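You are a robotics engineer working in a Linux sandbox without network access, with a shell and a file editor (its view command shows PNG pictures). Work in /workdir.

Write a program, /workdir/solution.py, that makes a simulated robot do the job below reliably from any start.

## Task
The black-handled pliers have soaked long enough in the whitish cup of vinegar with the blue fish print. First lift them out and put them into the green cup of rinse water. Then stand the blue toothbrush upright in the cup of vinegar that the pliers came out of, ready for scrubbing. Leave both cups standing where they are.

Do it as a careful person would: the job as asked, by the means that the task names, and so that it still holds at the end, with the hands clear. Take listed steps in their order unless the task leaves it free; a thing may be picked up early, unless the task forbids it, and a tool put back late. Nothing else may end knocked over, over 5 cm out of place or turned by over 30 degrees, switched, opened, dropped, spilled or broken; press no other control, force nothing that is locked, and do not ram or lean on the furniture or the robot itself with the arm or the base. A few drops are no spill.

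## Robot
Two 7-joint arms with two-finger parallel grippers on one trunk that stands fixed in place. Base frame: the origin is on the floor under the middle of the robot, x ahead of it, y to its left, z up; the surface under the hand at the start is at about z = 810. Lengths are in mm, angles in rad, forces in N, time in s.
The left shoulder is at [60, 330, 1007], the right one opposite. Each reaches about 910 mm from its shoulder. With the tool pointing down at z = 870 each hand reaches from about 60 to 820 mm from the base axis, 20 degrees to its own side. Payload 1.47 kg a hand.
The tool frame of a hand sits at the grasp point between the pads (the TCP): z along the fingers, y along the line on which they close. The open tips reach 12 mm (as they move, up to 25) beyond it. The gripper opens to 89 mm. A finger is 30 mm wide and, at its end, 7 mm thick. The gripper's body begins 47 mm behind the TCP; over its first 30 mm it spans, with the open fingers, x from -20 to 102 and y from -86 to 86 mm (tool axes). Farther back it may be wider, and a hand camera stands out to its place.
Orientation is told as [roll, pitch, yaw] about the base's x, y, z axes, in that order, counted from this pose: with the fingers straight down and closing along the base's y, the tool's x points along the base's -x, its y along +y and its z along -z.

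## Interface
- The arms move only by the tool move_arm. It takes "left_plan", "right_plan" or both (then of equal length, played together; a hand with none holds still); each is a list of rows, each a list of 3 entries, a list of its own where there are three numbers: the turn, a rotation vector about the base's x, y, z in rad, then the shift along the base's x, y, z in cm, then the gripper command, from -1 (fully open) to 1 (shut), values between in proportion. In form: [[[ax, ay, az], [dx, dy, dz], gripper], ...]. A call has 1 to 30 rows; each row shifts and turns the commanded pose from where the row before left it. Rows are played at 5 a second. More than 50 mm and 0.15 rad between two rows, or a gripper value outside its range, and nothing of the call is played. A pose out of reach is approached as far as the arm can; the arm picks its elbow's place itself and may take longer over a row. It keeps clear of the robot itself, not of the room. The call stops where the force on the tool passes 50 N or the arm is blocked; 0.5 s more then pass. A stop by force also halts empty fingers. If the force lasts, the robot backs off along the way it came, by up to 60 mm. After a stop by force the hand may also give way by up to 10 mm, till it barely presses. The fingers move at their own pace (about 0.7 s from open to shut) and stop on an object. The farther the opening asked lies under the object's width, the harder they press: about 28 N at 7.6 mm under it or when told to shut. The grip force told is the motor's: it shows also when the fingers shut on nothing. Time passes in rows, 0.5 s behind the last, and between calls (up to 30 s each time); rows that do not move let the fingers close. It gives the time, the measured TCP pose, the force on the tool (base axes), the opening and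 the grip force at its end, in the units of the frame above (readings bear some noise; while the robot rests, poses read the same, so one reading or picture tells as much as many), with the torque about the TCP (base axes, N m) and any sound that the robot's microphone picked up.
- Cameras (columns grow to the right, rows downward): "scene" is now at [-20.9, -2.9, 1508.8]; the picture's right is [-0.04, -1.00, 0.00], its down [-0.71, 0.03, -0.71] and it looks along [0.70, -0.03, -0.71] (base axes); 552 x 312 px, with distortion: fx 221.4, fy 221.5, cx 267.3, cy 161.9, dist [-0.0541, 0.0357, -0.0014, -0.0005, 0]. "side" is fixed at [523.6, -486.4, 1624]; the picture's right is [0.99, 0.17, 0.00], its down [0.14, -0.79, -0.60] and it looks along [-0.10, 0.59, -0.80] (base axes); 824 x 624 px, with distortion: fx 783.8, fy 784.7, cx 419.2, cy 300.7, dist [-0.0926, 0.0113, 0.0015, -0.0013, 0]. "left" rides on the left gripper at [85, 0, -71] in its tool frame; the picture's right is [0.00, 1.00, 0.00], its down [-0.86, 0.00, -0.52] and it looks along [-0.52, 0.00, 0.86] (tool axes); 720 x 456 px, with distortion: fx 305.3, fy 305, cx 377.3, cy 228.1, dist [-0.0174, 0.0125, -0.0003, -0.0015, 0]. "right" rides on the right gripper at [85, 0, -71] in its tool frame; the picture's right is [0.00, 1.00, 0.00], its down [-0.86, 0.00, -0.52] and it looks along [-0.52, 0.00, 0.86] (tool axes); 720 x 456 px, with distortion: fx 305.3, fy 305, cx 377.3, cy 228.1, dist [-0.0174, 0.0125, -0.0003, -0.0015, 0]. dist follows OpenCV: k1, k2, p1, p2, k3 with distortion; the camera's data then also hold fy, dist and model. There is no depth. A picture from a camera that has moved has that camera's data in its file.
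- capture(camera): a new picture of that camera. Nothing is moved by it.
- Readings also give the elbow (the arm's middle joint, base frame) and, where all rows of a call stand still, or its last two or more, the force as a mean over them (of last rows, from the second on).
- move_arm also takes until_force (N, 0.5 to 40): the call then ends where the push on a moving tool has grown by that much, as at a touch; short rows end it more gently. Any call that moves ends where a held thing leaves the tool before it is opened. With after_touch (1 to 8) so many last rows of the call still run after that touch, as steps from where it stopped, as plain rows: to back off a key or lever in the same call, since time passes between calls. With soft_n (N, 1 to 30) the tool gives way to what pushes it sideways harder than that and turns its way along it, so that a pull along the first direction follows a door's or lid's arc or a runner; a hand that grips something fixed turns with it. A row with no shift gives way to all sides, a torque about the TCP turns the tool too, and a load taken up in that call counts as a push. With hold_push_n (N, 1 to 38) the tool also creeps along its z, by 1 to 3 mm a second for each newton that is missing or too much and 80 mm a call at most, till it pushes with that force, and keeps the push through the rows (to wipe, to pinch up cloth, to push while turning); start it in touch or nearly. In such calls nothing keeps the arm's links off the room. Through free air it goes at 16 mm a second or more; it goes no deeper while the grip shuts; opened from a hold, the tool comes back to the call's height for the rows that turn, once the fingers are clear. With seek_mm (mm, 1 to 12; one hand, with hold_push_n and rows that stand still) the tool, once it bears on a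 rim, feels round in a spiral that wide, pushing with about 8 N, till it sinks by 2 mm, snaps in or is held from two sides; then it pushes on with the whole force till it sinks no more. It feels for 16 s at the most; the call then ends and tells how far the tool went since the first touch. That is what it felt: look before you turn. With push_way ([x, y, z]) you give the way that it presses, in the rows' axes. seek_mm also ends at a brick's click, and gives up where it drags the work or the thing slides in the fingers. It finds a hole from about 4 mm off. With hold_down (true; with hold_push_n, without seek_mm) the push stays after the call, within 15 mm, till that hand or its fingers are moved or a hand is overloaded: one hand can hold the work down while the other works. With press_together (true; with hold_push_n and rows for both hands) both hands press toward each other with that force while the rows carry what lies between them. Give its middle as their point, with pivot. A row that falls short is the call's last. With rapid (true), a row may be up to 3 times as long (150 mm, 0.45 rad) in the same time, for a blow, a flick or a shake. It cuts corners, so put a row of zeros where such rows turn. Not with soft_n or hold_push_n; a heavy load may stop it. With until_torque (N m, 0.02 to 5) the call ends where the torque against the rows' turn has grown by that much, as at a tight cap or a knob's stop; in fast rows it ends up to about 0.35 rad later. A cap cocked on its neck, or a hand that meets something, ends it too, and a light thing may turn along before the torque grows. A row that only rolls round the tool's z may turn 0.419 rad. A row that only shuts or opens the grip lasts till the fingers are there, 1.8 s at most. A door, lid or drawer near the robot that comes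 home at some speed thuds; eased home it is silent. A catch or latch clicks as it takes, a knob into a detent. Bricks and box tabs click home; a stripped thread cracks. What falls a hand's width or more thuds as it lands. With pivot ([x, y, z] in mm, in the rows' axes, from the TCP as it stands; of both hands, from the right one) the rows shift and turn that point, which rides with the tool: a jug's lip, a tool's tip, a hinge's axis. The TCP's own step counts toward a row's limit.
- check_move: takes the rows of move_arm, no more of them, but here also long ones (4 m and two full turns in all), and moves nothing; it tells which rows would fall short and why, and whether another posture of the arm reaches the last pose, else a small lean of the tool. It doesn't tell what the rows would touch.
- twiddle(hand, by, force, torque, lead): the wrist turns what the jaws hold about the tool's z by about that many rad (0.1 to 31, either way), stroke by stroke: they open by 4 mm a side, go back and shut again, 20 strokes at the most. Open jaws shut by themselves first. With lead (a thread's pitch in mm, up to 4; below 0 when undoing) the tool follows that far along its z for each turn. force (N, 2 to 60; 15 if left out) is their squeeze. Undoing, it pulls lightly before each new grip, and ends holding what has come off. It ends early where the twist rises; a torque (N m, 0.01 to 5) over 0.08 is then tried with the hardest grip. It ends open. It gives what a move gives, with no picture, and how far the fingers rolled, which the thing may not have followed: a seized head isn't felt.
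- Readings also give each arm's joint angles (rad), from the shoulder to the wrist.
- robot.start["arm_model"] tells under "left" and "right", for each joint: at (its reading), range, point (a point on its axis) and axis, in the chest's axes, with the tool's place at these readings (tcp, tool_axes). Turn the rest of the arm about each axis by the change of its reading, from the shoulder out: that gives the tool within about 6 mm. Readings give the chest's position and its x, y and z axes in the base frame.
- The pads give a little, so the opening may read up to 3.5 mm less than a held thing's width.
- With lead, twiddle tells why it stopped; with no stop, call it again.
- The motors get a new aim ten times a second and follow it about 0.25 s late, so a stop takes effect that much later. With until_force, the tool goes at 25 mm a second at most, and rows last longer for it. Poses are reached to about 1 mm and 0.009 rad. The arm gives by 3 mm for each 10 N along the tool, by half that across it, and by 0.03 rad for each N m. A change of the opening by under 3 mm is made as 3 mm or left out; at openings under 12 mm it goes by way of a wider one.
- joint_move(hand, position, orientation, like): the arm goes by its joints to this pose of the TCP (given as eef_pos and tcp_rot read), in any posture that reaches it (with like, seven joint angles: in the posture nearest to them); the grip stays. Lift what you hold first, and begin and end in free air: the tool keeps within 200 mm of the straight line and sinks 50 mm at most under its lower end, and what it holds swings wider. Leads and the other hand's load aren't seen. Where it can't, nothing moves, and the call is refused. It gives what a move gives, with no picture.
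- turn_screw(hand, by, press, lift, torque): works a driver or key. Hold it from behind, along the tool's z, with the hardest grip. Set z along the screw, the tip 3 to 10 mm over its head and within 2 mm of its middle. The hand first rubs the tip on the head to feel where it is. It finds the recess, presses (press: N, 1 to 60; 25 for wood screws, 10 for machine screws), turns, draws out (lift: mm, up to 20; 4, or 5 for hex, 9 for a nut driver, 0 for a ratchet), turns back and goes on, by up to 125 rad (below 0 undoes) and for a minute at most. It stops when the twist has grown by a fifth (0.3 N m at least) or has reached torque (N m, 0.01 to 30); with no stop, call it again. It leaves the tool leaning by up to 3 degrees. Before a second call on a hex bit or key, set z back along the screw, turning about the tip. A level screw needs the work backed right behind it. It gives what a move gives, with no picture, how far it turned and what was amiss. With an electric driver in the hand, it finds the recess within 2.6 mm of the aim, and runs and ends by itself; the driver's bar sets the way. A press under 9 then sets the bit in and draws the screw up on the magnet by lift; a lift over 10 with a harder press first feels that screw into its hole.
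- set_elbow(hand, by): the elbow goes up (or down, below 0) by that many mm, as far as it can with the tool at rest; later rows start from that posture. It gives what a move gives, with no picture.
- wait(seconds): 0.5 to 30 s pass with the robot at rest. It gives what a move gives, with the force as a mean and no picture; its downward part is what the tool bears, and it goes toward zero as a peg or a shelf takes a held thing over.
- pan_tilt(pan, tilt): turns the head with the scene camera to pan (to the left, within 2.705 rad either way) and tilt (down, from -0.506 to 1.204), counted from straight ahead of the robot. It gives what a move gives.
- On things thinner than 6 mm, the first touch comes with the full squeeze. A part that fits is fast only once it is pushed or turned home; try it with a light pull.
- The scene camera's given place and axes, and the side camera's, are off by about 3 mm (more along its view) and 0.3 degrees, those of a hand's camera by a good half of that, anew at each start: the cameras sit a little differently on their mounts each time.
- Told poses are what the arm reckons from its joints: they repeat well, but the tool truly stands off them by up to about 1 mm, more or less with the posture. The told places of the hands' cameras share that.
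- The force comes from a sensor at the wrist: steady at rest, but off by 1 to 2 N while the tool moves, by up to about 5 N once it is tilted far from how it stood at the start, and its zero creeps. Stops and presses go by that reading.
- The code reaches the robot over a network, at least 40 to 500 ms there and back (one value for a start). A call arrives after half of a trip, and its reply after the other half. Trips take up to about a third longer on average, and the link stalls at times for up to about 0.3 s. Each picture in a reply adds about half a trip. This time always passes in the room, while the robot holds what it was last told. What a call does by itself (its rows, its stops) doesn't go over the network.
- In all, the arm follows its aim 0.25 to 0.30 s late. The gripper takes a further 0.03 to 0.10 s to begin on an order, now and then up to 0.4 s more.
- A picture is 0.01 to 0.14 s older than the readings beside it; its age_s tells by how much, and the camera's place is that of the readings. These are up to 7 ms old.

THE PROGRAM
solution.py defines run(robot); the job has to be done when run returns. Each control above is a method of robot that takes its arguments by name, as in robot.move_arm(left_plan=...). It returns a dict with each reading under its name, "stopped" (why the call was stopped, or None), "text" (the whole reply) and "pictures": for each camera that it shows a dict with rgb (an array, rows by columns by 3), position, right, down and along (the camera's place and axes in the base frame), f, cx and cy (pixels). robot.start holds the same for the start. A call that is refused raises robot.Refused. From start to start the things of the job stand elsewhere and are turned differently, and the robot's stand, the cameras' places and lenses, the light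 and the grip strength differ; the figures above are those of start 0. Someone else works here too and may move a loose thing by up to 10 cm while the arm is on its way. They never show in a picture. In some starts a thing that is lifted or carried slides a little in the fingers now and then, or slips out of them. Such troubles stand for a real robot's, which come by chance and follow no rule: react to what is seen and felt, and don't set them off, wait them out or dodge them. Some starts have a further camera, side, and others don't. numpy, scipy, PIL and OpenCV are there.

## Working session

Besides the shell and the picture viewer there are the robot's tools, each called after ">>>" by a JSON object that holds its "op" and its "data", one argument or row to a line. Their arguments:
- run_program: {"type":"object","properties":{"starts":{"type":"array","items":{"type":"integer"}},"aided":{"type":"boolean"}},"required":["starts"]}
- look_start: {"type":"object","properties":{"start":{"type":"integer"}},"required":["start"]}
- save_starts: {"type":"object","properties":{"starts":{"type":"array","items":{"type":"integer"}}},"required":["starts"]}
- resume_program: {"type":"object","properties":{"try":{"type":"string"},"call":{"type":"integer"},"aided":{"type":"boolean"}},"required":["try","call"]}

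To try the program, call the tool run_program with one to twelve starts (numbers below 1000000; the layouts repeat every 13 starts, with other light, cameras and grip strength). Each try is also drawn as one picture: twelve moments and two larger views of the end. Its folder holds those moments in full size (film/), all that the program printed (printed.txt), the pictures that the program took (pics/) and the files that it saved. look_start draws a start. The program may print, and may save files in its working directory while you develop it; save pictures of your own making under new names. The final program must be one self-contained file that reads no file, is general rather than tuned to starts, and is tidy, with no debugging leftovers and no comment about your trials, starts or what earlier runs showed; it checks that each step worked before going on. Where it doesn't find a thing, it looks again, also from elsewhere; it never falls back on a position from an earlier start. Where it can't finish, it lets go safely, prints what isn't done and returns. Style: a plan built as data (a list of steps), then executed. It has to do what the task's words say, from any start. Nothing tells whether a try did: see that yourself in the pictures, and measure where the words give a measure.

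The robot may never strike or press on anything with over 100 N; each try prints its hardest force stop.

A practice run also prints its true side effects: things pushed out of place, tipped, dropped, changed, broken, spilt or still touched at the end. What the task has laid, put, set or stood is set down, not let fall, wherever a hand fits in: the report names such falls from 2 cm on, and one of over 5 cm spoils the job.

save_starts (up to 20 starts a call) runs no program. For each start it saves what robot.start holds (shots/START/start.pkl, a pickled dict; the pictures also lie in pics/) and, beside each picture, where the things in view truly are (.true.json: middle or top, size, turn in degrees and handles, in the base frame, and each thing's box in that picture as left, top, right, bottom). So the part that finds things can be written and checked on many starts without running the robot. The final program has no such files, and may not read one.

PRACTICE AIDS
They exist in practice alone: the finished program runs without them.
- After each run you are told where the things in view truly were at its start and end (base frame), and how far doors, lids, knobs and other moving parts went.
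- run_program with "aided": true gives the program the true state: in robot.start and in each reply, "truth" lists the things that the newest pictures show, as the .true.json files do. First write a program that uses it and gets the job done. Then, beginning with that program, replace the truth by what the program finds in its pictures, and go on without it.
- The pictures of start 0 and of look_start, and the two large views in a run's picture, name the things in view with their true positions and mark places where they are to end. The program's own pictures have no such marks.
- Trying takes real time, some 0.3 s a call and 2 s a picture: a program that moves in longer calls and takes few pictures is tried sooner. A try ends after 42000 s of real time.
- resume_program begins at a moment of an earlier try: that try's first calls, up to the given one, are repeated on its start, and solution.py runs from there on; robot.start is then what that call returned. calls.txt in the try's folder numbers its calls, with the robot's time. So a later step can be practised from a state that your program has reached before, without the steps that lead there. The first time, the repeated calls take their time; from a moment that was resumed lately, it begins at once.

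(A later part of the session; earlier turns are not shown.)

```bash
cd /workdir/dev; ls; wc -l part1.py part2.py debug.py; cat mk.sh; cat part1.py
```

```text
base.py
cal2.py
calib.py
carve.py
debug.py
exp1.py
exp2.py
hand.py
m1.png
m2.png
meas.py
mk.sh
mock.py
mont.py
ov.py
part1.py
part1_v1.py
part2.py
part2_v1.py
runpic.py
sol.py
summ.py
test1.py
test2.py
view.py
xgrip.py
  433 part1.py
  793 part2.py
   60 debug.py
 1286 total
#!/bin/bash
cd /workdir/dev; cat part1.py part2.py > sol.py
if [ "$1" = final ]; then cp sol.py ../solution.py; else cat sol.py debug.py > ../solution.py; fi
python3 -c "import sol"
"""Move the pliers from the vinegar cup to the rinse cup, then stand the blue toothbrush in the vinegar.

Lengths are in mm, angles in rad, and places in the robot's base frame unless a name says otherwise.
"""
from collections import Counter, namedtuple
from contextlib import suppress
from dataclasses import dataclass, replace
from itertools import chain, islice, product

import cv2
import numpy as np
from scipy.ndimage import map_coordinates
from scipy.optimize import least_squares, minimize
from scipy.spatial.transform import Rotation

DEG = np.pi / 180
UP = np.array([0.0, 0.0, 1.0])

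# ---------------------------------------------------------------- the things and the robot

TABLE = 810.0
WORK_AREA = (220.0, 960.0, -560.0, 600.0)       # x from, x to, y from, y to
RIM = TABLE + 134.0
CUP_FLOOR = TABLE + 4.0
RIM_RADIUS = 44.6                               # to the middle of the rim
FLOOR_RADIUS = 28.0

TOOL_DOWN = np.diag([-1.0, 1.0, -1.0])          # the tool's axes at roll = pitch = yaw = 0
CAMERA_IN_TOOL = np.array([85.0, 0.0, -71.0])
CAMERA_AXES_IN_TOOL = np.array([[0.0, 1.0, 0.0], [-0.856, 0.0, -0.517], [-0.517, 0.0, 0.856]])
FULL_OPENING = 88.8
PAD_HALF_WIDTH = 15.0


@dataclass(frozen=True, eq=False)
class Shape:
    """A long thing, drawn as rows of balls: z runs from its foot to its top, y across its width."""
    name: str
    length: float
    half_width: float
    cue: str                                    # the colour by which it is told
    balls: np.ndarray                           # x, y, z, radius
    flanks: np.ndarray                          # points beside it, where that colour is absent


def ball_row(zs, ys, radii, count):
    z = np.linspace(zs[0], zs[-1], count)
    return np.c_[np.zeros(count), np.interp(z, zs, ys), z, np.interp(z, zs, radii)]


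def make_shape(name, length, half_width, cue, rows):
    balls = np.vstack(rows)
    beside = np.outer(balls[:, 3] + 5.0, [0, 1, 0])
    flanks = np.vstack([balls[:, :3] + beside, balls[:, :3] - beside])
    return Shape(name, length, half_width, cue, balls, flanks)


HANDLE_Z = (85, 95, 106, 117, 127, 137, 147, 158.3)
HANDLE_Y = np.array([13.8, 20.0, 25.7, 28.5, 29.1, 28.5, 26.8, 24.9])
PLIERS = make_shape("pliers", 162.0, 33.0, "black",
                    [ball_row(HANDLE_Z, side * HANDLE_Y, np.linspace(4.4, 3.9, 8), 24) for side in (1, -1)])
BRUSH = make_shape("toothbrush", 188.0, 7.5, "blue",
                   [ball_row((29.5, 62, 80, 92), [0] * 4, (7.2, 7.4, 6.5, 5.2), 18)])

Cup = namedtuple("Cup", "xy green score")


@dataclass(frozen=True, eq=False)
class Lie:
    """How a long thing lies: its foot, its axes (columns), and how well that fits the pictures."""
    foot: np.ndarray
    axes: np.ndarray
    score: float = 0.0

    @property
    def along(self):
        return self.axes[:, 2]

    def at(self, distance):
        return self.foot + distance * self.along

    def carry(self, points):
        return points @ self.axes.T + self.foot


def unit(vector):
    return vector / np.linalg.norm(vector, axis=-1, keepdims=True)


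def heading(angle):
    return np.stack([np.cos(angle), np.sin(angle), np.zeros_like(angle)], axis=-1)


def azimuth(vector):
    return float(np.arctan2(vector[1], vector[0]))


def wrap(angle):
    return (angle + np.pi) % (2 * np.pi) - np.pi


def turn(vector):
    return Rotation.from_rotvec(vector).as_matrix()


def axes_from(along, across):
    """Right-handed axes with z along and y as near to across as can be."""
    z = unit(along)
    x = unit(np.cross(across, z))
    return np.stack([x, np.cross(z, x), z], axis=-1)


def fingertip(opening):
    """How far the fingertips reach beyond the TCP: they swing on 55 mm links."""
    return np.sqrt(55.0 ** 2 - (opening / 2 - 8.9) ** 2) - 30.0


# ---------------------------------------------------------------- pictures


class View:
    """A picture from a hand's camera, with the fingers left out."""

    def __init__(self, picture, opening, camera_shift=np.zeros(3)):
        self.axes = np.array([picture["right"], picture["down"], picture["along"]], float)
        self.place = np.array(picture["position"], float) + camera_shift @ self.axes
        self.focal = np.array([picture["f"], picture.get("fy", picture["f"])], float)
        self.middle = np.array([picture["cx"], picture["cy"]], float)
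        self.dist = np.array(picture.get("dist", np.zeros(5)), float)
        rgb = cv2.GaussianBlur(np.asarray(picture["rgb"], np.float32), (0, 0), 0.7)
        self.free = np.ones(rgb.shape[:2], np.float32)
        self.blank_fingers(opening, camera_shift)
        self.rgb = rgb / self.white_of(rgb[self.free > 0][::7])
        red, green, blue = np.moveaxis(self.rgb, 2, 0)
        total = red + green + blue + 0.15
        self.grey = self.rgb.mean(axis=2)
        self.cues = {
            "black": np.clip((0.46 - self.rgb.max(axis=2)) / 0.16, 0, 1),
            "blue": np.clip(((blue - (red + green) / 2) / total - 0.045) / 0.07, 0, 1),
            "green": np.clip((np.minimum(green - red, 3 * (green - blue) + 0.12) / total - 0.015) / 0.025, 0, 1),
        }

    @staticmethod
    def white_of(pixels):
        """The colour of the bright, plain parts of a picture, by which light and cast are evened out."""
        level = pixels.mean(axis=1)
        low, high = np.percentile(level, [60, 97])
        return np.median(pixels[(level >= low) & (level <= high)], axis=0) + 1e-3

    def blank_fingers(self, opening, camera_shift):
        tip, inner = fingertip(opening), opening / 2
        pad = [(inner, tip), (inner + 8, tip), (inner + 14, tip - 10), (inner + 15, tip - 50), (inner, tip - 56)]
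        links = [(inner + 4, tip - 42), (inner + 22, tip - 42), (inner + 52, tip - 70), (inner + 30, -60), (12, -50)]
        hidden = np.zeros(self.free.shape, np.uint8)
        for side, outline in product((1, -1), (pad, links)):
            corners = np.array([(x, side * y, z) for x in (-PAD_HALF_WIDTH, PAD_HALF_WIDTH) for y, z in outline])
            pixels = self.project_from_tool(corners, camera_shift)
            cv2.fillConvexPoly(hidden, cv2.convexHull(pixels.astype(np.int32)), 1)
        self.free[cv2.dilate(hidden, cv2.getStructuringElement(cv2.MORPH_ELLIPSE, (21, 21))) > 0] = 0

    def lens(self, points):
        xy = np.clip(points[..., :2] / np.maximum(points[..., 2:], 1e-3), -2.0, 2.0)
        x, y = xy[..., 0], xy[..., 1]
        k1, k2, p1, p2, k3 = self.dist
        r2 = x * x + y * y
        bent = xy * (1 + r2 * (k1 + r2 * (k2 + r2 * k3)))[..., None]
        bent += np.stack([2 * p1 * x * y + p2 * (r2 + 2 * x * x), p1 * (r2 + 2 * y * y) + 2 * p2 * x * y], axis=-1)
        return bent * self.focal + self.middle

    def project(self, points):
        return self.lens((points - self.place) @ self.axes.T)

    def project_from_tool(self, points, camera_shift):
        return self.lens((points - CAMERA_IN_TOOL) @ CAMERA_AXES_IN_TOOL.T - camera_shift)

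    def pixels_per_mm(self, points):
        return self.focal[0] / np.maximum((points - self.place) @ self.axes[2], 20.0)

    def sample(self, image, points):
        """The image's values at these points of the room; zero outside the picture."""
        pixels = self.project(points)
        return map_coordinates(image, [pixels[..., 1], pixels[..., 0]], order=1)

    def shows(self, points):
        return self.sample(self.free, points) > 0.99


def simplex_search(cost, start, size):
    simplex = start + np.vstack([np.zeros(len(start)), size * np.eye(len(start))])
    return minimize(cost, start, method="Nelder-Mead", options={"initial_simplex": simplex, "xatol": 0.03}).x


def measure_camera_shift(view, opening):
    """How far, in its own axes, the camera sits off its told place: found from the edges of the dark fingers."""
    tip, inner = fingertip(opening), opening / 2
    edge = [((-13.5, inner, tip - back), (-1, 0, 0)) for back in np.linspace(6, 40, 14)]
    edge += [((x, inner, tip - 2.0), (0, 0, 1)) for x in np.linspace(-9, 11, 10)]
    edge += [((13.5, inner + y, tip), (0.7, 0, 0.7)) for y in np.linspace(3, 7, 6)]
    points, outward = (np.vstack([part, np.multiply(part, (1, -1, 1))]) for part in zip(*edge))
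    shift = np.zeros(3)
    for blur, gap in ((3.0, 2.5), (0.7, 0.8)):
        grey = cv2.GaussianBlur(np.minimum(view.grey, 0.55), (0, 0), blur)

        def cost(shift):
            pixels = view.project_from_tool(np.stack([points + gap * outward, points - gap * outward]), shift)
            outside, inside = map_coordinates(grey, [pixels[..., 1], pixels[..., 0]], order=1)
            return (inside - outside).mean() + 1e-4 * shift @ shift

        shift = simplex_search(cost, shift, 1.0)
    return shift


def plane_grid(area, height, step):
    x, y = np.meshgrid(np.arange(area[0], area[1], step), np.arange(area[2], area[3], step), indexing="ij")
    return np.stack([x, y, np.full_like(x, height)], axis=-1)


def area_around(xy, reach):
    return xy[0] - reach, xy[0] + reach, xy[1] - reach, xy[1] + reach


def peaks(image, least, spacing, count):
    """The indices of the highest peaks of an image."""
    top = (image >= cv2.dilate(image, np.ones((spacing, spacing), np.uint8))) & (image > least)
    return sorted(zip(*np.nonzero(top)), key=lambda index: -image[index])[:count]


# ---------------------------------------------------------------- finding the cups

SPOKES = heading(np.linspace(0, 2 * np.pi, 90, endpoint=False))


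def ring_votes(view, grid, step):
    """For each place of the grid, how well the picture's edges run round it at the rim's radius."""
    blur = max(0.5, 0.4 * step * float(np.median(view.pixels_per_mm(grid[::8, ::8]))))
    flat = view.sample(cv2.GaussianBlur(view.grey, (0, 0), min(blur, 3.0)), grid)
    shown = cv2.erode(view.shows(grid).astype(np.float32), np.ones((3, 3), np.uint8))
    dx, dy = np.gradient(flat)
    weight = shown / (dx * dx + dy * dy + 0.012 ** 2)
    half = int(RIM_RADIUS / step) + 4
    x, y = np.mgrid[-half:half + 1, -half:half + 1] * step
    band = np.exp(-0.5 * ((np.hypot(x, y) - RIM_RADIUS) / 2.0) ** 2)
    band /= band.sum()
    angle = 2 * np.arctan2(y, x)
    pairs = (((dx * dx - dy * dy) * weight, band * np.cos(angle)), (2 * dx * dy * weight, band * np.sin(angle)))
    return sum(cv2.filter2D(image.astype(np.float32), -1, kernel, borderType=cv2.BORDER_CONSTANT)
               for image, kernel in pairs)


def fit_rim(view, xy):
    """The cup whose rim, a thin bright ring, lies near xy; None if too little of one shows."""
    scale = float(view.pixels_per_mm(np.append(xy, RIM)))
    grey = cv2.GaussianBlur(view.grey, (0, 0), max(0.4, 0.7 * scale))
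    gap = max(3.5, 2.4 / scale)
    shown = view.shows(np.append(xy, RIM) + RIM_RADIUS * SPOKES)
    if shown.mean() < 0.45:
        return None

    def ridge(x):
        radii = RIM_RADIUS + x[2] + np.array([-gap, 0, gap])
        inside, ring, outside = view.sample(grey, np.append(x[:2], RIM) + radii[:, None, None] * SPOKES[shown])
        return np.tanh((ring - inside) / 0.08), np.tanh((ring - outside) / 0.08)

    def cost(x):
        inner, outer = ridge(x)
        return 0.01 * x[2] ** 2 - (inner + outer).mean()

    best = simplex_search(cost, np.append(xy, 0.0), 1.5)
    inner, outer = ridge(best)
    inside = np.append(best[:2], RIM) + np.array([20.0, 28.0, 36.0])[:, None, None] * SPOKES[shown]
    green = float(view.sample(view.cues["green"], inside).mean()) > 0.35
    return Cup(best[:2], green, float((inner + outer).mean() / 2))


def find_cups(view, area):
    step = 1.5
    grid = plane_grid(np.array(area) + 55.0 * np.array([-1, 1, -1, 1]), RIM, step)
    votes = ring_votes(view, grid, step)
    cups = [fit_rim(view, grid[index][:2]) for index in peaks(votes, 0.2, 9, 8)]
    found = []
    for cup in sorted((cup for cup in cups if cup and cup.score > 0.42), key=lambda cup: -cup.score):
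        if all(np.linalg.norm(cup.xy - other.xy) > 70 for other in found):
            found.append(cup)
    return found


# ---------------------------------------------------------------- finding the pliers and the toothbrush


def best_guesses(shape, views, feet, axes, count):
    """Of many guessed lies, the few that show the thing's colour on it and not beside it."""
    scores = np.zeros(len(feet))
    for view in views:
        blur = max(0.5, 1.5 * float(view.pixels_per_mm(feet.mean(axis=0) + 100 * axes[:, :, 2].mean(axis=0))))
        cue = cv2.GaussianBlur(view.cues[shape.cue] * view.free, (0, 0), min(blur, 5.0))
        for points, weight in ((shape.balls[::2, :3], 1.0), (shape.flanks[::2], -0.7)):
            scores += weight * view.sample(cue, np.einsum("nij,kj->nki", axes, points) + feet[:, None]).mean(axis=1)
    chosen = []
    for index in np.argsort(-scores)[:200]:
        guess = Lie(feet[index], axes[index])
        if all(np.abs(guess.carry(shape.balls[:, :3]) - other.carry(shape.balls[:, :3])).max() > 12
               for other in chosen):
            chosen.append(guess)
        if len(chosen) == count:
            break
    return chosen


def outline_depth(shape, lie, view, pixels):
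    """How deep, in mm, each pixel lies within the thing's outline in the picture; negative outside."""
    centres = lie.carry(shape.balls[:, :3])
    offsets = (pixels[:, None, :] - view.project(centres)).astype(np.float32)
    distances = np.sqrt((offsets * offsets).sum(axis=2)) / view.pixels_per_mm(centres)
    return (shape.balls[:, 3] - distances).max(axis=1)


def pixels_near(shape, lie, view, margin):
    centres = lie.carry(shape.balls[:, :3])
    near = np.zeros(view.free.shape, np.uint8)
    for pixel, radius in zip(view.project(centres), (shape.balls[:, 3] + margin) * view.pixels_per_mm(centres)):
        cv2.circle(near, (int(pixel[0]), int(pixel[1])), int(radius) + 1, 1, -1)
    rows, columns = np.nonzero(near * view.free)
    keep = np.random.default_rng(0).permutation(len(rows))[:1200]
    return np.c_[columns[keep], rows[keep]].astype(float), view.cues[shape.cue][rows[keep], columns[keep]]


def fit_outline(shape, views, lie_of, spread, extra=None):
    """Lay the thing's outline over its colour. lie_of maps offsets, of about this spread, to a lie."""
    spread = np.array(spread, float)
    x = np.zeros(len(spread))
    for margin, softness in ((10.0, 1.8), (5.0, 0.7)):
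        samples = [(view, *pixels_near(shape, lie_of(x * spread), view, margin)) for view in views]

        def drawn(lie):
            return [0.5 + 0.5 * np.tanh(outline_depth(shape, lie, view, pixels) / (2 * softness))
                    for view, pixels, _ in samples]

        def misfit(x):
            lie = lie_of(x * spread)
            parts = [(picture - cue) * 12 / np.sqrt(len(cue) + 1) for picture, (_, _, cue) in zip(drawn(lie), samples)]
            return np.concatenate(parts + [0.25 * x] + ([extra(lie)] if extra else []))

        def slopes(x):
            here = misfit(x)
            return np.stack([(misfit(x + step) - here) / 0.01 for step in 0.01 * np.eye(len(x))], axis=1)

        x = least_squares(misfit, x, slopes, max_nfev=15, ftol=1e-3).x
    lie = lie_of(x * spread)
    scores = []
    for picture, (view, _, cue) in zip(drawn(lie), samples):
        shown = view.shows(lie.carry(shape.balls[:, :3])).mean()
        overlap = np.minimum(picture, cue).sum() / (np.maximum(picture, cue).sum() + 1e-6)
        scores.append(overlap * min(1.0, shown / 0.6))
    return replace(lie, score=float(min(scores)))


def nudged(lie, pivot, shift, twist):
    """The lie, turned about the point that is pivot from its foot, and shifted."""
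    axes = turn(twist) @ lie.axes
    return Lie(lie.at(pivot) + shift - pivot * axes[:, 2], axes)


def best_of(lies):
    return max(lies, key=lambda lie: lie.score, default=Lie(np.zeros(3), np.eye(3)))


def find_in_cup(shape, views, xy):
    """The best lie of the thing standing on its foot in the cup at xy."""
    floor = np.append(xy, CUP_FLOOR)
    feet = np.vstack([np.zeros(3), 21.0 * heading(np.arange(8) * np.pi / 4)])
    mouths = plane_grid((-40, 41, -40, 41), RIM - CUP_FLOOR, 5.0).reshape(-1, 3)
    spins = heading(np.arange(12) * np.pi / 12) if shape is PLIERS else heading(np.zeros(1))
    foot, mouth, spin = (array[index.ravel()] for array, index in
                         zip((feet, mouths, spins), np.indices((len(feet), len(mouths), len(spins)))))
    widest = np.max([np.linalg.norm((mouth + side * shape.half_width * spin)[:, :2], axis=1) for side in (1, -1)], axis=0)
    leans = (widest < RIM_RADIUS + 3) & (widest > RIM_RADIUS - 8)
    guesses = best_guesses(shape, views, floor + foot[leans], axes_from((mouth - foot)[leans], spin[leans]), 2)

    def standing(lie):
        mouth = lie.at((RIM - lie.foot[2]) / max(lie.along[2], 0.3))
        astray = np.linalg.norm([lie.foot[:2] - xy, mouth[:2] - xy], axis=1) - (FLOOR_RADIUS, RIM_RADIUS)
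        return np.append(np.maximum(astray, 0.0), lie.foot[2] - CUP_FLOOR) / 4

    return best_of(fit_outline(shape, views, lambda x, guess=guess: nudged(guess, 120, x[:3], x[3:]),
                               [6, 6, 6, 0.12, 0.12, 0.2], standing) for guess in guesses)


def lying(middle, angle, distance):
    along = heading(angle)
    return Lie(middle - distance * along, axes_from(along, np.cross(UP, along)))


def neck_contrast(view, lie):
    """How clearly a pale strip, the toothbrush's neck, runs on from the blue grip."""
    line = lie.at(np.arange(104.0, 176.0, 3.0)[:, None])
    middle, left, right = (view.sample(view.rgb[..., 2], line + y * lie.axes[:, 1]) for y in (0, 8.5, -8.5))
    shown = view.shows(line)
    return float(np.median((middle - np.maximum(left, right))[shown])) if shown.sum() > 5 else 0.0


def find_lying(shape, view, area):
    """The best lie of the thing flat on the table within the area."""
    step, height = 2.5, TABLE + 5.0
    centre = float(shape.balls[:, 2].mean())
    grid = plane_grid(np.array(area) + 60.0 * np.array([-1, 1, -1, 1]), height, step)
    cue = cv2.GaussianBlur(view.sample(view.cues[shape.cue] * view.free, grid), (0, 0), 0.7)
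    angles = np.arange(0, 2 * np.pi, np.pi / 24)
    votes = []
    for angle in angles:
        kernel = np.zeros((49, 49), np.float32)
        for points, weight in ((shape.balls[:, :3], 1.0), (shape.flanks, -1.0)):
            cells = np.round(lying(np.zeros(3), angle, centre).carry(points)[:, :2] / step).astype(int) + 24
            np.add.at(kernel, tuple(cells.T), weight / len(points))
        votes.append(cv2.filter2D(cue, -1, kernel, borderType=cv2.BORDER_CONSTANT))
    votes = np.array(votes)
    lies = []
    for index in peaks(votes.max(axis=0), 0.3, 15, 3):
        angle = angles[votes[:, index[0], index[1]].argmax()]
        ends = [fit_outline(shape, [view],
                            lambda x, way=way: lying(grid[index] + (x[0], x[1], 0), way + x[2], centre), [12, 12, 0.2])
                for way in (angle, angle + np.pi)]
        lies.append(max(ends, key=lambda lie: lie.score + (neck_contrast(view, lie) if shape is BRUSH else 0)))
    return best_of(lies)


def find_held(shape, views, expected, pivot, closing):
    """The best lie of a thing in the fingers, which may have slid, or swung about the closing line."""
    tries = [nudged(expected, pivot, slide * expected.along, swing * DEG * closing)
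             for slide, swing in product(range(-20, 21, 5), range(-60, 61, 4))]
    guesses = best_guesses(shape, views, np.array([lie.foot for lie in tries]), np.array([lie.axes for lie in tries]), 1)
    frame = axes_from(expected.along, closing)
    return best_of(fit_outline(shape, views, lambda x, guess=guess: nudged(guess, pivot, frame @ x[:3], frame @ x[3:]),
                               [3, 1.5, 6, 0.03, 0.2, 0.03]) for guess in [expected] + guesses)
```

```bash
cd /workdir/dev; cat part2.py
```

```text
# ---------------------------------------------------------------- poses and room for the hand

ARM_REACH = 640.0                               # shoulder to wrist
WRIST_BEHIND_TCP = 247.0
WRIST_OFFSET = 76.0
TRAVEL_HEIGHT = RIM + 95.0                      # the lowest part of a travelling hand stays over this


@dataclass(frozen=True, eq=False)
class Pose:
    """The TCP's place. The tool tilts about its closing line, its fingers toward the heading yaw,
    and rolls about that heading."""
    place: np.ndarray
    yaw: float
    tilt: float
    roll: float = 0.0

    @property
    def angles(self):
        return np.array([self.yaw, self.tilt, self.roll])

    @property
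    def axes(self):
        return Rotation.from_euler("ZXY", (self.yaw, self.roll, -self.tilt)).as_matrix() @ TOOL_DOWN

    def carry(self, points):
        return points @ self.axes.T + self.place

    def shifted(self, shift):
        return replace(self, place=self.place + shift)

    def holding(self, held):
        """The lie in the room of a thing that lies so in the tool's frame."""
        return Lie(self.carry(held.foot), self.axes @ held.axes, held.score)

    def grip_on(self, lie):
        """The lie in the tool's frame of a thing that lies so in the room."""
        return Lie((lie.foot - self.place) @ self.axes, self.axes.T @ lie.axes, lie.score)


def pose_with(tool_point, place, *angles):
    """The pose that brings a point of the tool's frame to a place."""
    return Pose(place - Pose(np.zeros(3), *angles).carry(np.asarray(tool_point, float)), *angles)


def subdivide(poses, step, angle_step):
    path = []
    for a, b in zip(poses, poses[1:]):
        shift, twist = b.place - a.place, b.angles - a.angles
        count = max(np.linalg.norm(shift) / step, np.linalg.norm(twist) / angle_step)
        path += [Pose(a.place + k * shift, *(a.angles + k * twist)) for k in np.linspace(0, 1, int(count) + 2)[1:]]
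    return path


def box_points(xs, ys, zs):
    return np.array(list(product(xs, ys, zs)), float)


def finger_points(opening):
    tip, inner = fingertip(opening), opening / 2
    ends = box_points(np.linspace(-15, 15, 7), (inner, inner + 7), tip - np.array([0.0, 5.0]))
    sides = box_points((-15, 15), (inner, inner + 7, inner + 13), tip - np.arange(10.0, 60.0, 4.0))
    one = np.vstack([ends, sides])
    return np.vstack([one, one * (1, -1, 1)])


def body_points(opening):
    """Points on the gripper's links and body, the camera and the wrist, in the tool's frame."""
    tip, elbow = fingertip(opening), 57.0 + 0.33 * opening
    links = [box_points((-8, 8), (-y, y), (z,)) for y, z in
             ((elbow, tip - 72), (elbow - 8, tip - 90), ((elbow + opening / 2 + 18) / 2, tip - 58))]
    ring = heading(np.arange(16) * np.pi / 8)
    boxy = np.sign(ring) * np.sqrt(np.abs(ring))
    body = [boxy * (np.interp(-z, (47, 150), (27, 37)), 52, 0) + z * UP for z in np.linspace(-47, -150, 6)]
    wrist = [ring * (48 if z > -190 else 40) + z * UP for z in np.linspace(-165, -290, 6)]
    camera = box_points((72, 90, 108), (-17, 17), (-65, -82, -99))
    back = box_points((-58,), (-22, 0, 22), (-83, -120))
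    return np.vstack(links + body + wrist + [camera, back])


def gap_to_cup(points, xy, hollow=False):
    outside = np.linalg.norm(points[:, :2] - xy, axis=1) - np.interp(points[:, 2], (TABLE, RIM), (31.5, RIM_RADIUS))
    above = np.maximum(points[:, 2] - RIM, 0)
    return np.hypot(outside if hollow else np.maximum(outside, 0), above) - 1.3


def spine(shape, lie):
    """Points that stand for the whole of a long thing."""
    return np.vstack([lie.at(np.linspace(0, shape.length, 12)[:, None]), lie.carry(shape.balls[::3, :3])])


# ---------------------------------------------------------------- the arms


class Setback(Exception):
    """A step did not work out; the plan goes back and tries again."""


class Arm:
    def __init__(self, robot, side, readings):
        self.robot, self.side, self.readings = robot, side, readings
        self.sign = 1 if side == "left" else -1
        self.shoulder = np.array([60.0, 330.0 * self.sign, 1007.0])
        self.command = -1.0
        self.yaw = 0.0                          # counted on through full turns of the wrist
        self.camera_shift = measure_camera_shift(View(robot.start["pictures"][side], self.opening), self.opening)

    def reading(self, name):
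        return self.readings[f"{self.side}_{name}"]

    @property
    def opening(self):
        return float(self.reading("width"))

    @property
    def measured_axes(self):
        return Rotation.from_euler("xyz", self.reading("tcp_rot")).as_matrix() @ TOOL_DOWN

    @property
    def pose(self):
        _, y, z = self.measured_axes.T
        yaw = self.yaw + wrap(azimuth(y) - np.pi / 2 - self.yaw)
        tilt = np.arctan2(z @ heading(yaw), z @ np.cross(y, heading(yaw)))
        return Pose(np.array(self.reading("eef_pos"), float), yaw, tilt, np.arcsin(y[2]))

    def yaws(self, angle):
        """The yaws of this heading that the wrist's range may allow."""
        return [yaw for yaw in wrap(angle) + 2 * np.pi * np.arange(-1, 2) if -1.0 < self.sign * yaw < 6.0]

    def stretch(self, pose):
        """The least distance from shoulder to wrist with which the arm can take this pose."""
        z = pose.axes[:, 2]
        offset = pose.place - WRIST_BEHIND_TCP * z - self.shoulder
        return float(np.hypot(offset @ z, np.linalg.norm(np.cross(offset, z)) - WRIST_OFFSET))

    def wrist_points(self, pose):
        """The underside of the wrist joint, which bulges out beside the tool's axis."""
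        z = pose.axes[:, 2]
        bulge = unit(np.cross(np.cross(UP, pose.place - self.shoulder), z))
        middle = pose.place - WRIST_BEHIND_TCP * z + WRIST_OFFSET * bulge
        return middle + np.vstack([58.0 * SPOKES[::15] - 20.0 * UP, -60.0 * UP])

    def rows(self, path):
        rows, place, axes = [], self.pose.place, self.measured_axes
        for pose in path:
            twist, shift = Rotation.from_matrix(pose.axes @ axes.T).as_rotvec(), (pose.place - place) / 10
            rows.append([twist.tolist(), shift.tolist(), self.command])
            place, axes = pose.place, pose.axes
        return rows

    def play(self, rows, **options):
        try:
            reply = self.robot.move_arm(**{f"{self.side}_plan": rows}, **options)
        except self.robot.Refused as refusal:
            raise Setback(f"the {self.side} arm refused a move: {refusal}") from refusal
        self.readings.update(reply)
        return reply["stopped"]

    def can_follow(self, poses):
        rows = self.rows(subdivide([self.pose] + poses, 400.0, 0.6))
        try:
            return "short" not in self.robot.check_move(**{f"{self.side}_plan": rows})["text"]
        except self.robot.Refused:
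            return False

    def move(self, poses, step=45.0, angle_step=0.13, until_force=None):
        """Go through the poses. Tells whether a touch ended the move early."""
        path = subdivide([self.pose] + poses, step, angle_step)
        options = {"until_force": until_force} if until_force else {}
        while path:
            part, path = path[:30], path[30:]
            rows = self.rows(part)
            twist, shift, _ = rows[0]
            if np.linalg.norm(twist) > 0.148 or np.linalg.norm(shift) > 4.9:
                count = int(max(np.linalg.norm(twist) / 0.12, np.linalg.norm(shift) / 4.0)) + 1
                first = [[value / count for value in twist], [value / count for value in shift], self.command]
                path = part[31 - count:] + path
                part = part[:31 - count]
                rows = [first] * count + rows[1:len(part)]
            stopped = self.play(rows, **options)
            self.yaw = self.yaw_reached(part, stopped)
            if stopped and until_force and "as much as was asked" in stopped:
                return True
            if stopped:
                raise Setback(f"the {self.side} arm was stopped: {stopped}")
            miss = Rotation.from_matrix(part[-1].axes @ self.measured_axes.T).magnitude()
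            if np.linalg.norm(self.pose.place - part[-1].place) > 8.0 or miss > 0.08:
                raise Setback(f"the {self.side} arm fell short of its pose")
        return False

    def yaw_reached(self, path, stopped):
        if not stopped:
            return path[-1].yaw
        yaw = self.pose.yaw
        return min(path, key=lambda pose: abs(wrap(pose.yaw - yaw)) + np.linalg.norm(pose.place - self.pose.place) / 500).yaw

    def grip(self, *openings):
        """Bring the fingers to each of these openings in turn."""
        commands = [float(np.clip(1 - 2 * opening / FULL_OPENING, -1, 1)) for opening in openings]
        self.command = commands[-1]
        self.play([[[0, 0, 0], [0, 0, 0], command] for command in commands])

    def view(self, reply):
        return View(reply["pictures"][self.side], self.opening, self.camera_shift)

    def look(self):
        return self.view(self.robot.capture(camera=self.side))

    def pose_to_see(self, target, back, height, swing=0.0):
        """A pose whose camera, on the far side of the hand, sees the target clear of the fingers."""
        way = azimuth(target - self.shoulder) + swing
        yaw = min(self.yaws(way + np.pi), key=lambda yaw: abs(yaw - self.sign * np.pi))
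        tilt = -np.arctan2(back, height) - 26 * DEG
        return pose_with(CAMERA_IN_TOOL, target - back * heading(way) + height * UP, yaw, tilt)

    def rest_pose(self):
        return Pose(np.array([260.0, 480.0 * self.sign, 1200.0]), self.sign * 2.6, -0.3)


# ---------------------------------------------------------------- grasps and ways into a cup

Manner = namedtuple("Manner", "holds table_tilts lean foot_offset seen")
MANNERS = {
    PLIERS: Manner(holds=[(np.array([0.0, 26.3 * side, 150.0]), unit(np.array([0.0, -0.17 * side, 1.0])))
                          for side in (1, -1)],
                   table_tilts=(0, -8, -15), lean=7 * DEG, foot_offset=4.0, seen=0.4),
    BRUSH: Manner(holds=[(np.array([0.0, 0.0, 150.0]), UP)],
                  table_tilts=(-30, -22, -38, -15, -45, -8), lean=7 * DEG, foot_offset=14.0, seen=0.45),
}
HELD_WIDTHS = (2.5, 17.0)
WORKING_OPENING = 26.0
Grasp = namedtuple("Grasp", "arm yaw tilt side")    # side: a way in the room; the hold farthest that way is meant


def stands(lie):
    return lie.along[2] > 0.7


def hold_on(shape, lie, side):
    """A point on the bar by which the thing is taken, and that bar's direction toward its end."""
    point, way = max(MANNERS[shape].holds, key=lambda hold: lie.axes @ hold[0] @ side)
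    return lie.carry(point), lie.axes @ way


def least_rise(pose, xy, way=UP):
    """How far along this way from the pose the fingers must stay to open and shut clear of the cup."""
    points = pose.carry(np.vstack([finger_points(opening) for opening in (7.0, 16.0, WORKING_OPENING)]))
    rise = 40.0
    while rise > -12.0 and gap_to_cup(points + (rise - 0.5) * way, xy, hollow=True).min() > 2.0:
        rise -= 0.5
    return rise


def grasp_pose(shape, lie, grasp, xy=None):
    """Where the hand takes the thing: just over the rim of the cup at xy, or with the fingertips on the table."""
    point, way = hold_on(shape, lie, grasp.side)
    if xy is None:
        corner = (PAD_HALF_WIDTH * np.clip(grasp.tilt / (8 * DEG), -1, 1), 0, fingertip(8.0))
        yaw = grasp.yaw + wrap(azimuth(way) - grasp.yaw)
        return pose_with(corner, np.append(point[:2], TABLE + 0.8), yaw, grasp.tilt)
    angles = grasp.yaw, grasp.tilt, -np.arctan2(way @ heading(grasp.yaw + np.pi / 2), way[2])
    slant = way @ Pose(point, *angles).axes[:, 0]
    pose = pose_with((-9.0 * slant, 0, fingertip(8.0)), point, *angles)
    return pose.shifted(least_rise(pose, xy, way) * way)


def hanging(held, foot, yaw, lean=np.zeros(3)):
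    """The pose in which the held thing has its foot at this place and leans this way, by the vector's length."""
    tilt = np.arctan2(-held.along[0], -held.along[2]) - lean @ heading(yaw)
    roll = np.arcsin(held.along[1]) - lean @ heading(yaw + np.pi / 2)
    return pose_with(held.foot, foot, yaw, tilt, roll)


def way_into_cup(shape, held, xy, yaw):
    """The poses over the cup, just within it, and with the foot on its floor near the wall it is to lean on."""
    manner, foot = MANNERS[shape], np.append(xy, RIM + 25.0)
    upright = hanging(held, foot, yaw)
    face = upright.holding(held).axes[:, 0]
    ahead = face * np.sign(face @ upright.axes[:, 2] + 1e-9)
    over = hanging(held, foot, yaw, manner.lean * ahead)
    return [over, over.shifted(-55.0 * UP), over.shifted(manner.foot_offset * ahead + (CUP_FLOOR - foot[2]) * UP)]


# ---------------------------------------------------------------- the job


class Job:
    """What is known of the table, and the steps that change it."""

    def __init__(self, robot):
        self.robot = robot
        self.readings = dict(robot.start)
        self.arms = [Arm(robot, side, self.readings) for side in ("left", "right")]
        self.cups = {}                          # "vinegar" and "rinse": where each stands
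        self.other_cups = []
        self.lies = {}                          # shape: its lie when last seen
        self.arm = self.arms[0]                 # the arm at work
        self.grasp = None
        self.load = None                        # the shape in the fingers
        self.held = None                        # its lie in the tool's frame
        self.entry_yaw = 0.0

    @property
    def idle_arm(self):
        return next(arm for arm in self.arms if arm is not self.arm)

    def cup_of(self, shape):
        """The name of the cup in which the thing was last seen standing, or None."""
        lie = self.lies.get(shape)
        return next((name for name, xy in self.cups.items()
                     if lie is not None and stands(lie) and np.linalg.norm(lie.foot[:2] - xy) < RIM_RADIUS), None)

    # ---- room and routes

    def room(self, arm, poses, opening, shape=None, cup=None):
        """The hand's least gap to the table and what stands on it; the fingers may near the shape and the cup."""
        body, fingers = body_points(opening), finger_points(opening)[::5]
        body = np.vstack([np.vstack([pose.carry(body), arm.wrist_points(pose)]) for pose in poses])
        hand = np.vstack([body] + [pose.carry(fingers) for pose in poses])
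        gaps = [body[:, 2].min() - TABLE]
        gaps += [gap_to_cup(body if name == cup else hand, xy).min() for name, xy in self.cups.items()]
        gaps += [gap_to_cup(hand, xy).min() for xy in self.other_cups]
        for other, lie in self.lies.items():
            if other is not shape and stands(lie):
                gaps.append(np.linalg.norm(hand[:, None] - spine(other, lie), axis=2).min() - 8.0)
        return float(min(gaps))

    def travel_pose(self, arm, pose):
        """The pose, raised if need be till the hand and its load pass over everything."""
        lowest = pose.carry(np.vstack([body_points(arm.opening), finger_points(arm.opening)]))[:, 2].min()
< truncated lines 333-473 >
...ce(self.close_views(np.append(self.cups[name], RIM)), 1)):
                return
        for view in self.wide_views():
            for name in self.cups:
                self.see_cup(name, view, 300.0)
            if self.note(shape, find_lying(shape, view, WORK_AREA), 0.5) and self.confirm(shape):
                return
        raise Setback(f"the {shape.name} could not be found")

    # ---- choosing how

    def entries(self, arm, shape, held, cup):
        """The yaws with which the arm could put the held thing into the cup, the best first, with their costs."""
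        xy = self.cups[cup]
        outward = azimuth(xy - arm.shoulder[:2]) + (np.pi if held.along[0] > 0 else 0.0)
        found = []
        for swing in np.arange(-90, 91, 15) * DEG:
            for yaw in arm.yaws(outward + swing):
                way = way_into_cup(shape, held, xy, yaw)
                stretch = max(arm.stretch(pose) for pose in way + [way[0].shifted(30.0 * UP)])
                room = self.room(arm, way, WORKING_OPENING, shape, cup) if stretch < ARM_REACH else 0.0
                if room > 6.0:
                    wound = max(0.0, abs(yaw - arm.sign * 2.6) - 2.4)
                    found.append((abs(swing - 0.2 * arm.sign) + wound + max(0.0, 30.0 - room) / 10
                                  + max(0.0, stretch - 590.0) / 30, yaw))
        return sorted(found)

    def pose_of(self, shape, grasp):
        return grasp_pose(shape, self.lies[shape], grasp, self.cups.get(self.cup_of(shape)))

    def grasp_choices(self, shape):
        """All grasps worth a thought, each with a first cost."""
        lie = self.lies[shape]
        sides = [sign * lie.axes[:, 1] for sign in (1, -1)[:len(MANNERS[shape].holds)]]
        for arm, side in product(self.arms, sides):
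            if stands(lie):
                outward = azimuth(lie.foot - arm.shoulder) + np.pi
                ways = [(abs(swing) / 120, outward + swing * DEG, tilt)
                        for swing, tilt in product(range(-75, 76, 25), (-10, -20, -30, -40))]
            else:
                ways = [(0.3 * rank, azimuth(hold_on(shape, lie, side)[1]), tilt)
                        for rank, tilt in enumerate(MANNERS[shape].table_tilts)]
            for cost, angle, tilt in ways:
                for yaw in arm.yaws(angle):
                    yield cost + 0.3 * (arm is not self.arm), Grasp(arm, yaw, tilt * DEG, side)

    def grasps(self, shape, cup):
        """The grasps that leave room for the hand and lead into the cup, the best first."""
        lie, found = self.lies[shape], []
        for cost, grasp in self.grasp_choices(shape):
            arm, pose = grasp.arm, self.pose_of(shape, grasp)
            way = [pose.shifted(rise * UP) for rise in (60.0, 30.0, 0.0)]
            stretch = max(arm.stretch(pose) for pose in way + self.way_up(shape, pose)[-1:])
            if stretch > ARM_REACH:
                continue
            room = self.room(arm, way, WORKING_OPENING, shape, self.cup_of(shape))
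            entries = self.entries(arm, shape, pose.grip_on(lie), cup) if room > 7.0 else []
            if entries:
                shallow = (pose.carry(fingertip(8.0) * UP)[2] - RIM) / 3 if stands(lie) else 0.0
                wound = max(0.0, abs(grasp.yaw - arm.sign * 2.6) - 2.6)
                found.append((cost + entries[0][0] + shallow + wound + max(0.0, 25.0 - room) / 8
                              + max(0.0, stretch - 600.0) / 30, grasp))
        return [grasp for _, grasp in sorted(found, key=lambda pair: pair[0])]

    def way_up(self, shape, pose):
        """The poses by which the thing is lifted from where it was grasped."""
        lie = self.lies[shape]
        held = pose.grip_on(lie)
        if stands(lie):
            mouth = np.append(self.cups[self.cup_of(shape)], RIM)
            foot = lie.foot + 0.3 * (mouth - lie.foot) * (1, 1, 0) + 6.0 * UP
            return [hanging(held, foot, pose.yaw, (mouth - foot) * (1, 1, 0) / (RIM - CUP_FLOOR)),
                    hanging(held, mouth - 80.0 * UP, pose.yaw), hanging(held, mouth + 22.0 * UP, pose.yaw)]
        return [pose.shifted(15.0 * UP), pose.shifted(60.0 * UP)]

    # ---- the steps of a transfer

    def approach(self, shape, cup):
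        """Bring an open hand over the thing."""
        opening = FULL_OPENING if shape is PLIERS else WORKING_OPENING
        for grasp in self.grasps(shape, cup)[:16]:
            self.take_arm(grasp.arm)
            if abs(self.arm.opening - opening) > 3.0:
                self.arm.grip(opening)
            pose = self.pose_of(shape, grasp)
            route = self.route_to(self.arm, [pose.shifted(60.0 * UP), pose] + self.way_up(shape, pose))
            if route:
                self.grasp = grasp
                self.travel(self.arm, route)
                return
        raise Setback(f"no grasp of the {shape.name} is in reach")

    def aim(self, shape, tolerance):
        """Look again and give the grasp's pose; the thing must still be within tolerance of where it was."""
        before = self.pose_of(shape, self.grasp)
        if not self.see_again(shape, self.arm.look()):
            raise Setback(f"the {shape.name} did not show under the hand")
        pose = self.pose_of(shape, self.grasp)
        if np.linalg.norm(pose.place - before.place) > tolerance or abs(pose.yaw - before.yaw) > tolerance * DEG:
            raise Setback(f"the place of the {shape.name} has changed")
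        return pose

    def reach_into_cup(self, shape, pose):
        arm = self.arm
        arm.move([pose.shifted(45.0 * UP), pose.shifted(32.0 * UP)], step=15.0)
        pose = self.aim(shape, 10.0)
        _, way = hold_on(shape, self.lies[shape], self.grasp.side)
        arm.grip(WORKING_OPENING)
        if arm.move([pose.shifted(28.0 * way), pose], step=5.0, until_force=3.0):
            raise Setback(f"the fingers met something beside the {shape.name}")
        moved = self.see_cup(self.cup_of(shape), arm.look())
        if moved is not None and moved > 6.0:
            raise Setback(f"the place of the {shape.name} has changed")

    def reach_to_table(self, shape, pose):
        arm = self.arm
        arm.move([pose.shifted(40.0 * UP), pose.shifted(22.0 * UP)], step=15.0)
        pose = self.aim(shape, 10.0)
        if arm.opening > WORKING_OPENING + 3.0:
            arm.grip(WORKING_OPENING)
        arm.move([pose.shifted(18.0 * UP), pose.shifted(12.0 * UP)], step=8.0)
        if arm.move([pose.shifted(-3.0 * UP)], step=1.5, until_force=3.0):
            touch = arm.pose.place[2] - pose.place[2]
            if touch > 2.0:
                raise Setback(f"the fingers met something beside the {shape.name}")
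            pose = pose.shifted((touch + 1.2) * UP)
        arm.move([pose])
        self.aim(shape, 7.0)

    def take(self, shape):
        """Lower the fingers round the thing, looking on the way, and shut them softly."""
        pose = self.aim(shape, 25.0)
        reach = self.reach_into_cup if stands(self.lies[shape]) else self.reach_to_table
        reach(shape, pose)
        self.arm.grip(19.0, 15.5, 12.2, 0.0)
        self.load, self.held = shape, self.arm.pose.grip_on(self.lies[shape])
        self.check_load()

    def check_load(self):
        low, high = HELD_WIDTHS
        if not low < self.arm.opening < high:
            name = self.load.name
            self.load = None
            raise Setback(f"the fingers do not hold the {name}")

    def see_load(self):
        """Look how the thing lies in the fingers now. Gives the picture."""
        self.check_load()
        pose, view = self.arm.pose, self.arm.look()
        pivot = float((np.array([-10.0, 0.0, 20.0]) - self.held.foot) @ self.held.along)
        lie = find_held(self.load, [view], pose.holding(self.held), pivot, pose.axes[:, 1])
        if lie.score > 0.4 and self.load is BRUSH:
            self.held = pose.grip_on(lie)
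        return view

    def lift(self, shape):
        way = self.way_up(shape, self.arm.pose)
        del self.lies[shape]
        self.arm.move(way[:1], step=6.0, angle_step=0.04)
        self.arm.move(way[1:], step=18.0, angle_step=0.06)
        self.see_load()

    def watch(self, cup):
        """Have the idle hand's camera look at the cup from its own side."""
        arm, target = self.idle_arm, np.append(self.cups[cup], RIM)
        swing = wrap(-arm.sign * 62 * DEG - azimuth(target - arm.shoulder))
        poses = [arm.pose_to_see(target, back, 330.0, swing) for back in (400.0, 480.0)]
        apart = [pose for pose in poses if np.linalg.norm(pose.place - self.arm.pose.place) > 260.0]
        self.go_to_first(arm, apart)

    def carry(self, shape, cup):
        """Bring the thing, foot down, over the cup."""
        for _, yaw in self.entries(self.arm, shape, self.held, cup)[:10]:
            route = self.route_to(self.arm, way_into_cup(shape, self.held, self.cups[cup], yaw))
            if route:
                self.entry_yaw = yaw
                self.travel(self.arm, route)
                return
        raise Setback(f"the {cup} cup is out of reach with the {shape.name}")

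    def aim_into(self, shape, cup):
        """Look at the load and the cup. Gives the way into the cup as they are now."""
        moved = self.see_cup(cup, self.see_load())
        if moved is None:
            moved = self.see_cup(cup, self.idle_arm.look())
        if moved is None:
            self.watch(cup)
            moved = self.see_cup(cup, self.idle_arm.look())
        if moved is None or moved > 25.0:
            raise Setback(f"the {cup} cup is not where it was")
        return way_into_cup(shape, self.held, self.cups[cup], self.entry_yaw)

    def lower(self, shape, cup):
        """Lower the thing into the cup till its foot stands."""
        arm = self.arm
        for _ in range(4):
            over, within, down = self.aim_into(shape, cup)
            if np.linalg.norm(arm.pose.holding(self.held).foot - over.holding(self.held).foot) < 5.0:
                break
            arm.move([over], step=15.0, angle_step=0.05)
        if arm.move([over, within], step=5.0, until_force=4.0):
            raise Setback(f"the {shape.name} met the rim")
        over, within, down = self.aim_into(shape, cup)
        if arm.move([down.shifted(35.0 * UP)], step=5.0, angle_step=0.05, until_force=4.0):
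            raise Setback(f"the {shape.name} met the cup's wall")
        self.check_load()
        rise = least_rise(down, self.cups[cup])
        if rise > 18.0:
            raise Setback(f"the grip on the {shape.name} is too low for the cup")
        if not arm.move([down.shifted(max(rise, 10.0) * UP)], step=4.0, until_force=3.0):
            arm.move([down.shifted(rise * UP)], step=1.0, until_force=2.5)
        if arm.pose.place[2] - down.place[2] > 18.0:
            raise Setback(f"the {shape.name} stuck over the cup's floor")

    def release(self, shape):
        arm = self.arm
        self.check_load()
        self.lies[shape] = arm.pose.holding(self.held)
        arm.grip(arm.opening + 4.0, arm.opening + 8.0, WORKING_OPENING)
        self.load = None
        pose = arm.pose
        back = pose.shifted(-30.0 * pose.axes[:, 2] + 15.0 * UP)
        arm.move([back, self.travel_pose(arm, back)], step=20.0)

    def check_stands(self, shape, cup):
        """See from above that the thing stands in the cup."""
        views = islice(self.close_views(np.append(self.cups[cup], RIM)), 3)
        if not any(self.see_in_cup(shape, cup, view) for view in views):
            self.lies.pop(shape, None)
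            raise Setback(f"the {shape.name} did not show in the {cup} cup")

    def clear_hands(self):
        for arm in self.arms:
            self.rest(arm)

    # ---- setbacks

    def recover(self):
        """Get the working hand up and clear; it keeps what it holds, and opens if it holds nothing."""
        arm = self.arm
        if self.load:
            low, high = HELD_WIDTHS
            if not low < arm.opening < high:
                self.load = None
        if not self.load and arm.command > 0.9:
            arm.grip(min(arm.opening + 24.0, FULL_OPENING))
        pose = arm.pose
        top = self.travel_pose(arm, pose)
        while arm.stretch(top) > ARM_REACH and top.place[2] > pose.place[2] + 10.0:
            top = top.shifted(-10.0 * UP)
        arm.move([top], step=20.0)

    def give_up(self):
        self.clear_hands()


# ---------------------------------------------------------------- the plan

Step = namedtuple("Step", "words action arguments needed again_empty again_holding")


def transfer_steps(shape, cup):
    """The steps that bring a thing into a cup, each with the step to go back to after a setback."""
    name = shape.name
    find, carry = f"find the {name}", f"carry the {name} over the {cup} cup"

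    def not_there(job):
        return job.cup_of(shape) != cup

    steps = [
        (find, Job.find, (shape,), None),
        (f"reach over the {name}", Job.approach, (shape, cup), not_there),
        (f"grasp the {name}", Job.take, (shape,), not_there),
        (f"lift the {name}", Job.lift, (shape,), not_there),
        (carry, Job.carry, (shape, cup), not_there),
        (f"lower the {name} into the {cup} cup", Job.lower, (shape, cup), not_there),
        (f"let go of the {name}", Job.release, (shape,), lambda job: job.load is shape),
        (f"check the {name} in the {cup} cup", Job.check_stands, (shape, cup), None),
    ]
    return [Step(*step, again_empty=find, again_holding=carry) for step in steps]


def build_plan():
    survey, clear = "find the cups", "take the hands clear"
    return [Step(survey, Job.survey, (), None, survey, survey),
            *transfer_steps(PLIERS, "rinse"),
            *transfer_steps(BRUSH, "vinegar"),
            Step(clear, Job.clear_hands, (), None, clear, clear)]


def execute(plan, job, patience=7):
    """Work through the plan. Gives the steps that are left undone."""
    position = {step.words: index for index, step in enumerate(plan)}
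    setbacks = Counter()
    index = 0
    while index < len(plan):
        step = plan[index]
        try:
            if step.needed is None or step.needed(job):
                step.action(job, *step.arguments)
            index += 1
        except Setback as setback:
            print(f"{step.words}: {setback}")
            setbacks[step.again_empty] += 1
            with suppress(Setback):
                job.recover()
            if setbacks[step.again_empty] > patience:
                return plan[index:]
            index = position[step.again_holding if job.load else step.again_empty]
    return []


def run(robot):
    job = Job(robot)
    undone = execute(build_plan(), job)
    if undone:
        with suppress(Setback):
            job.give_up()
        print("Not done: " + "; ".join(step.words for step in undone))
    else:
        print("The pliers are in the rinse cup and the toothbrush stands in the vinegar cup.")
```

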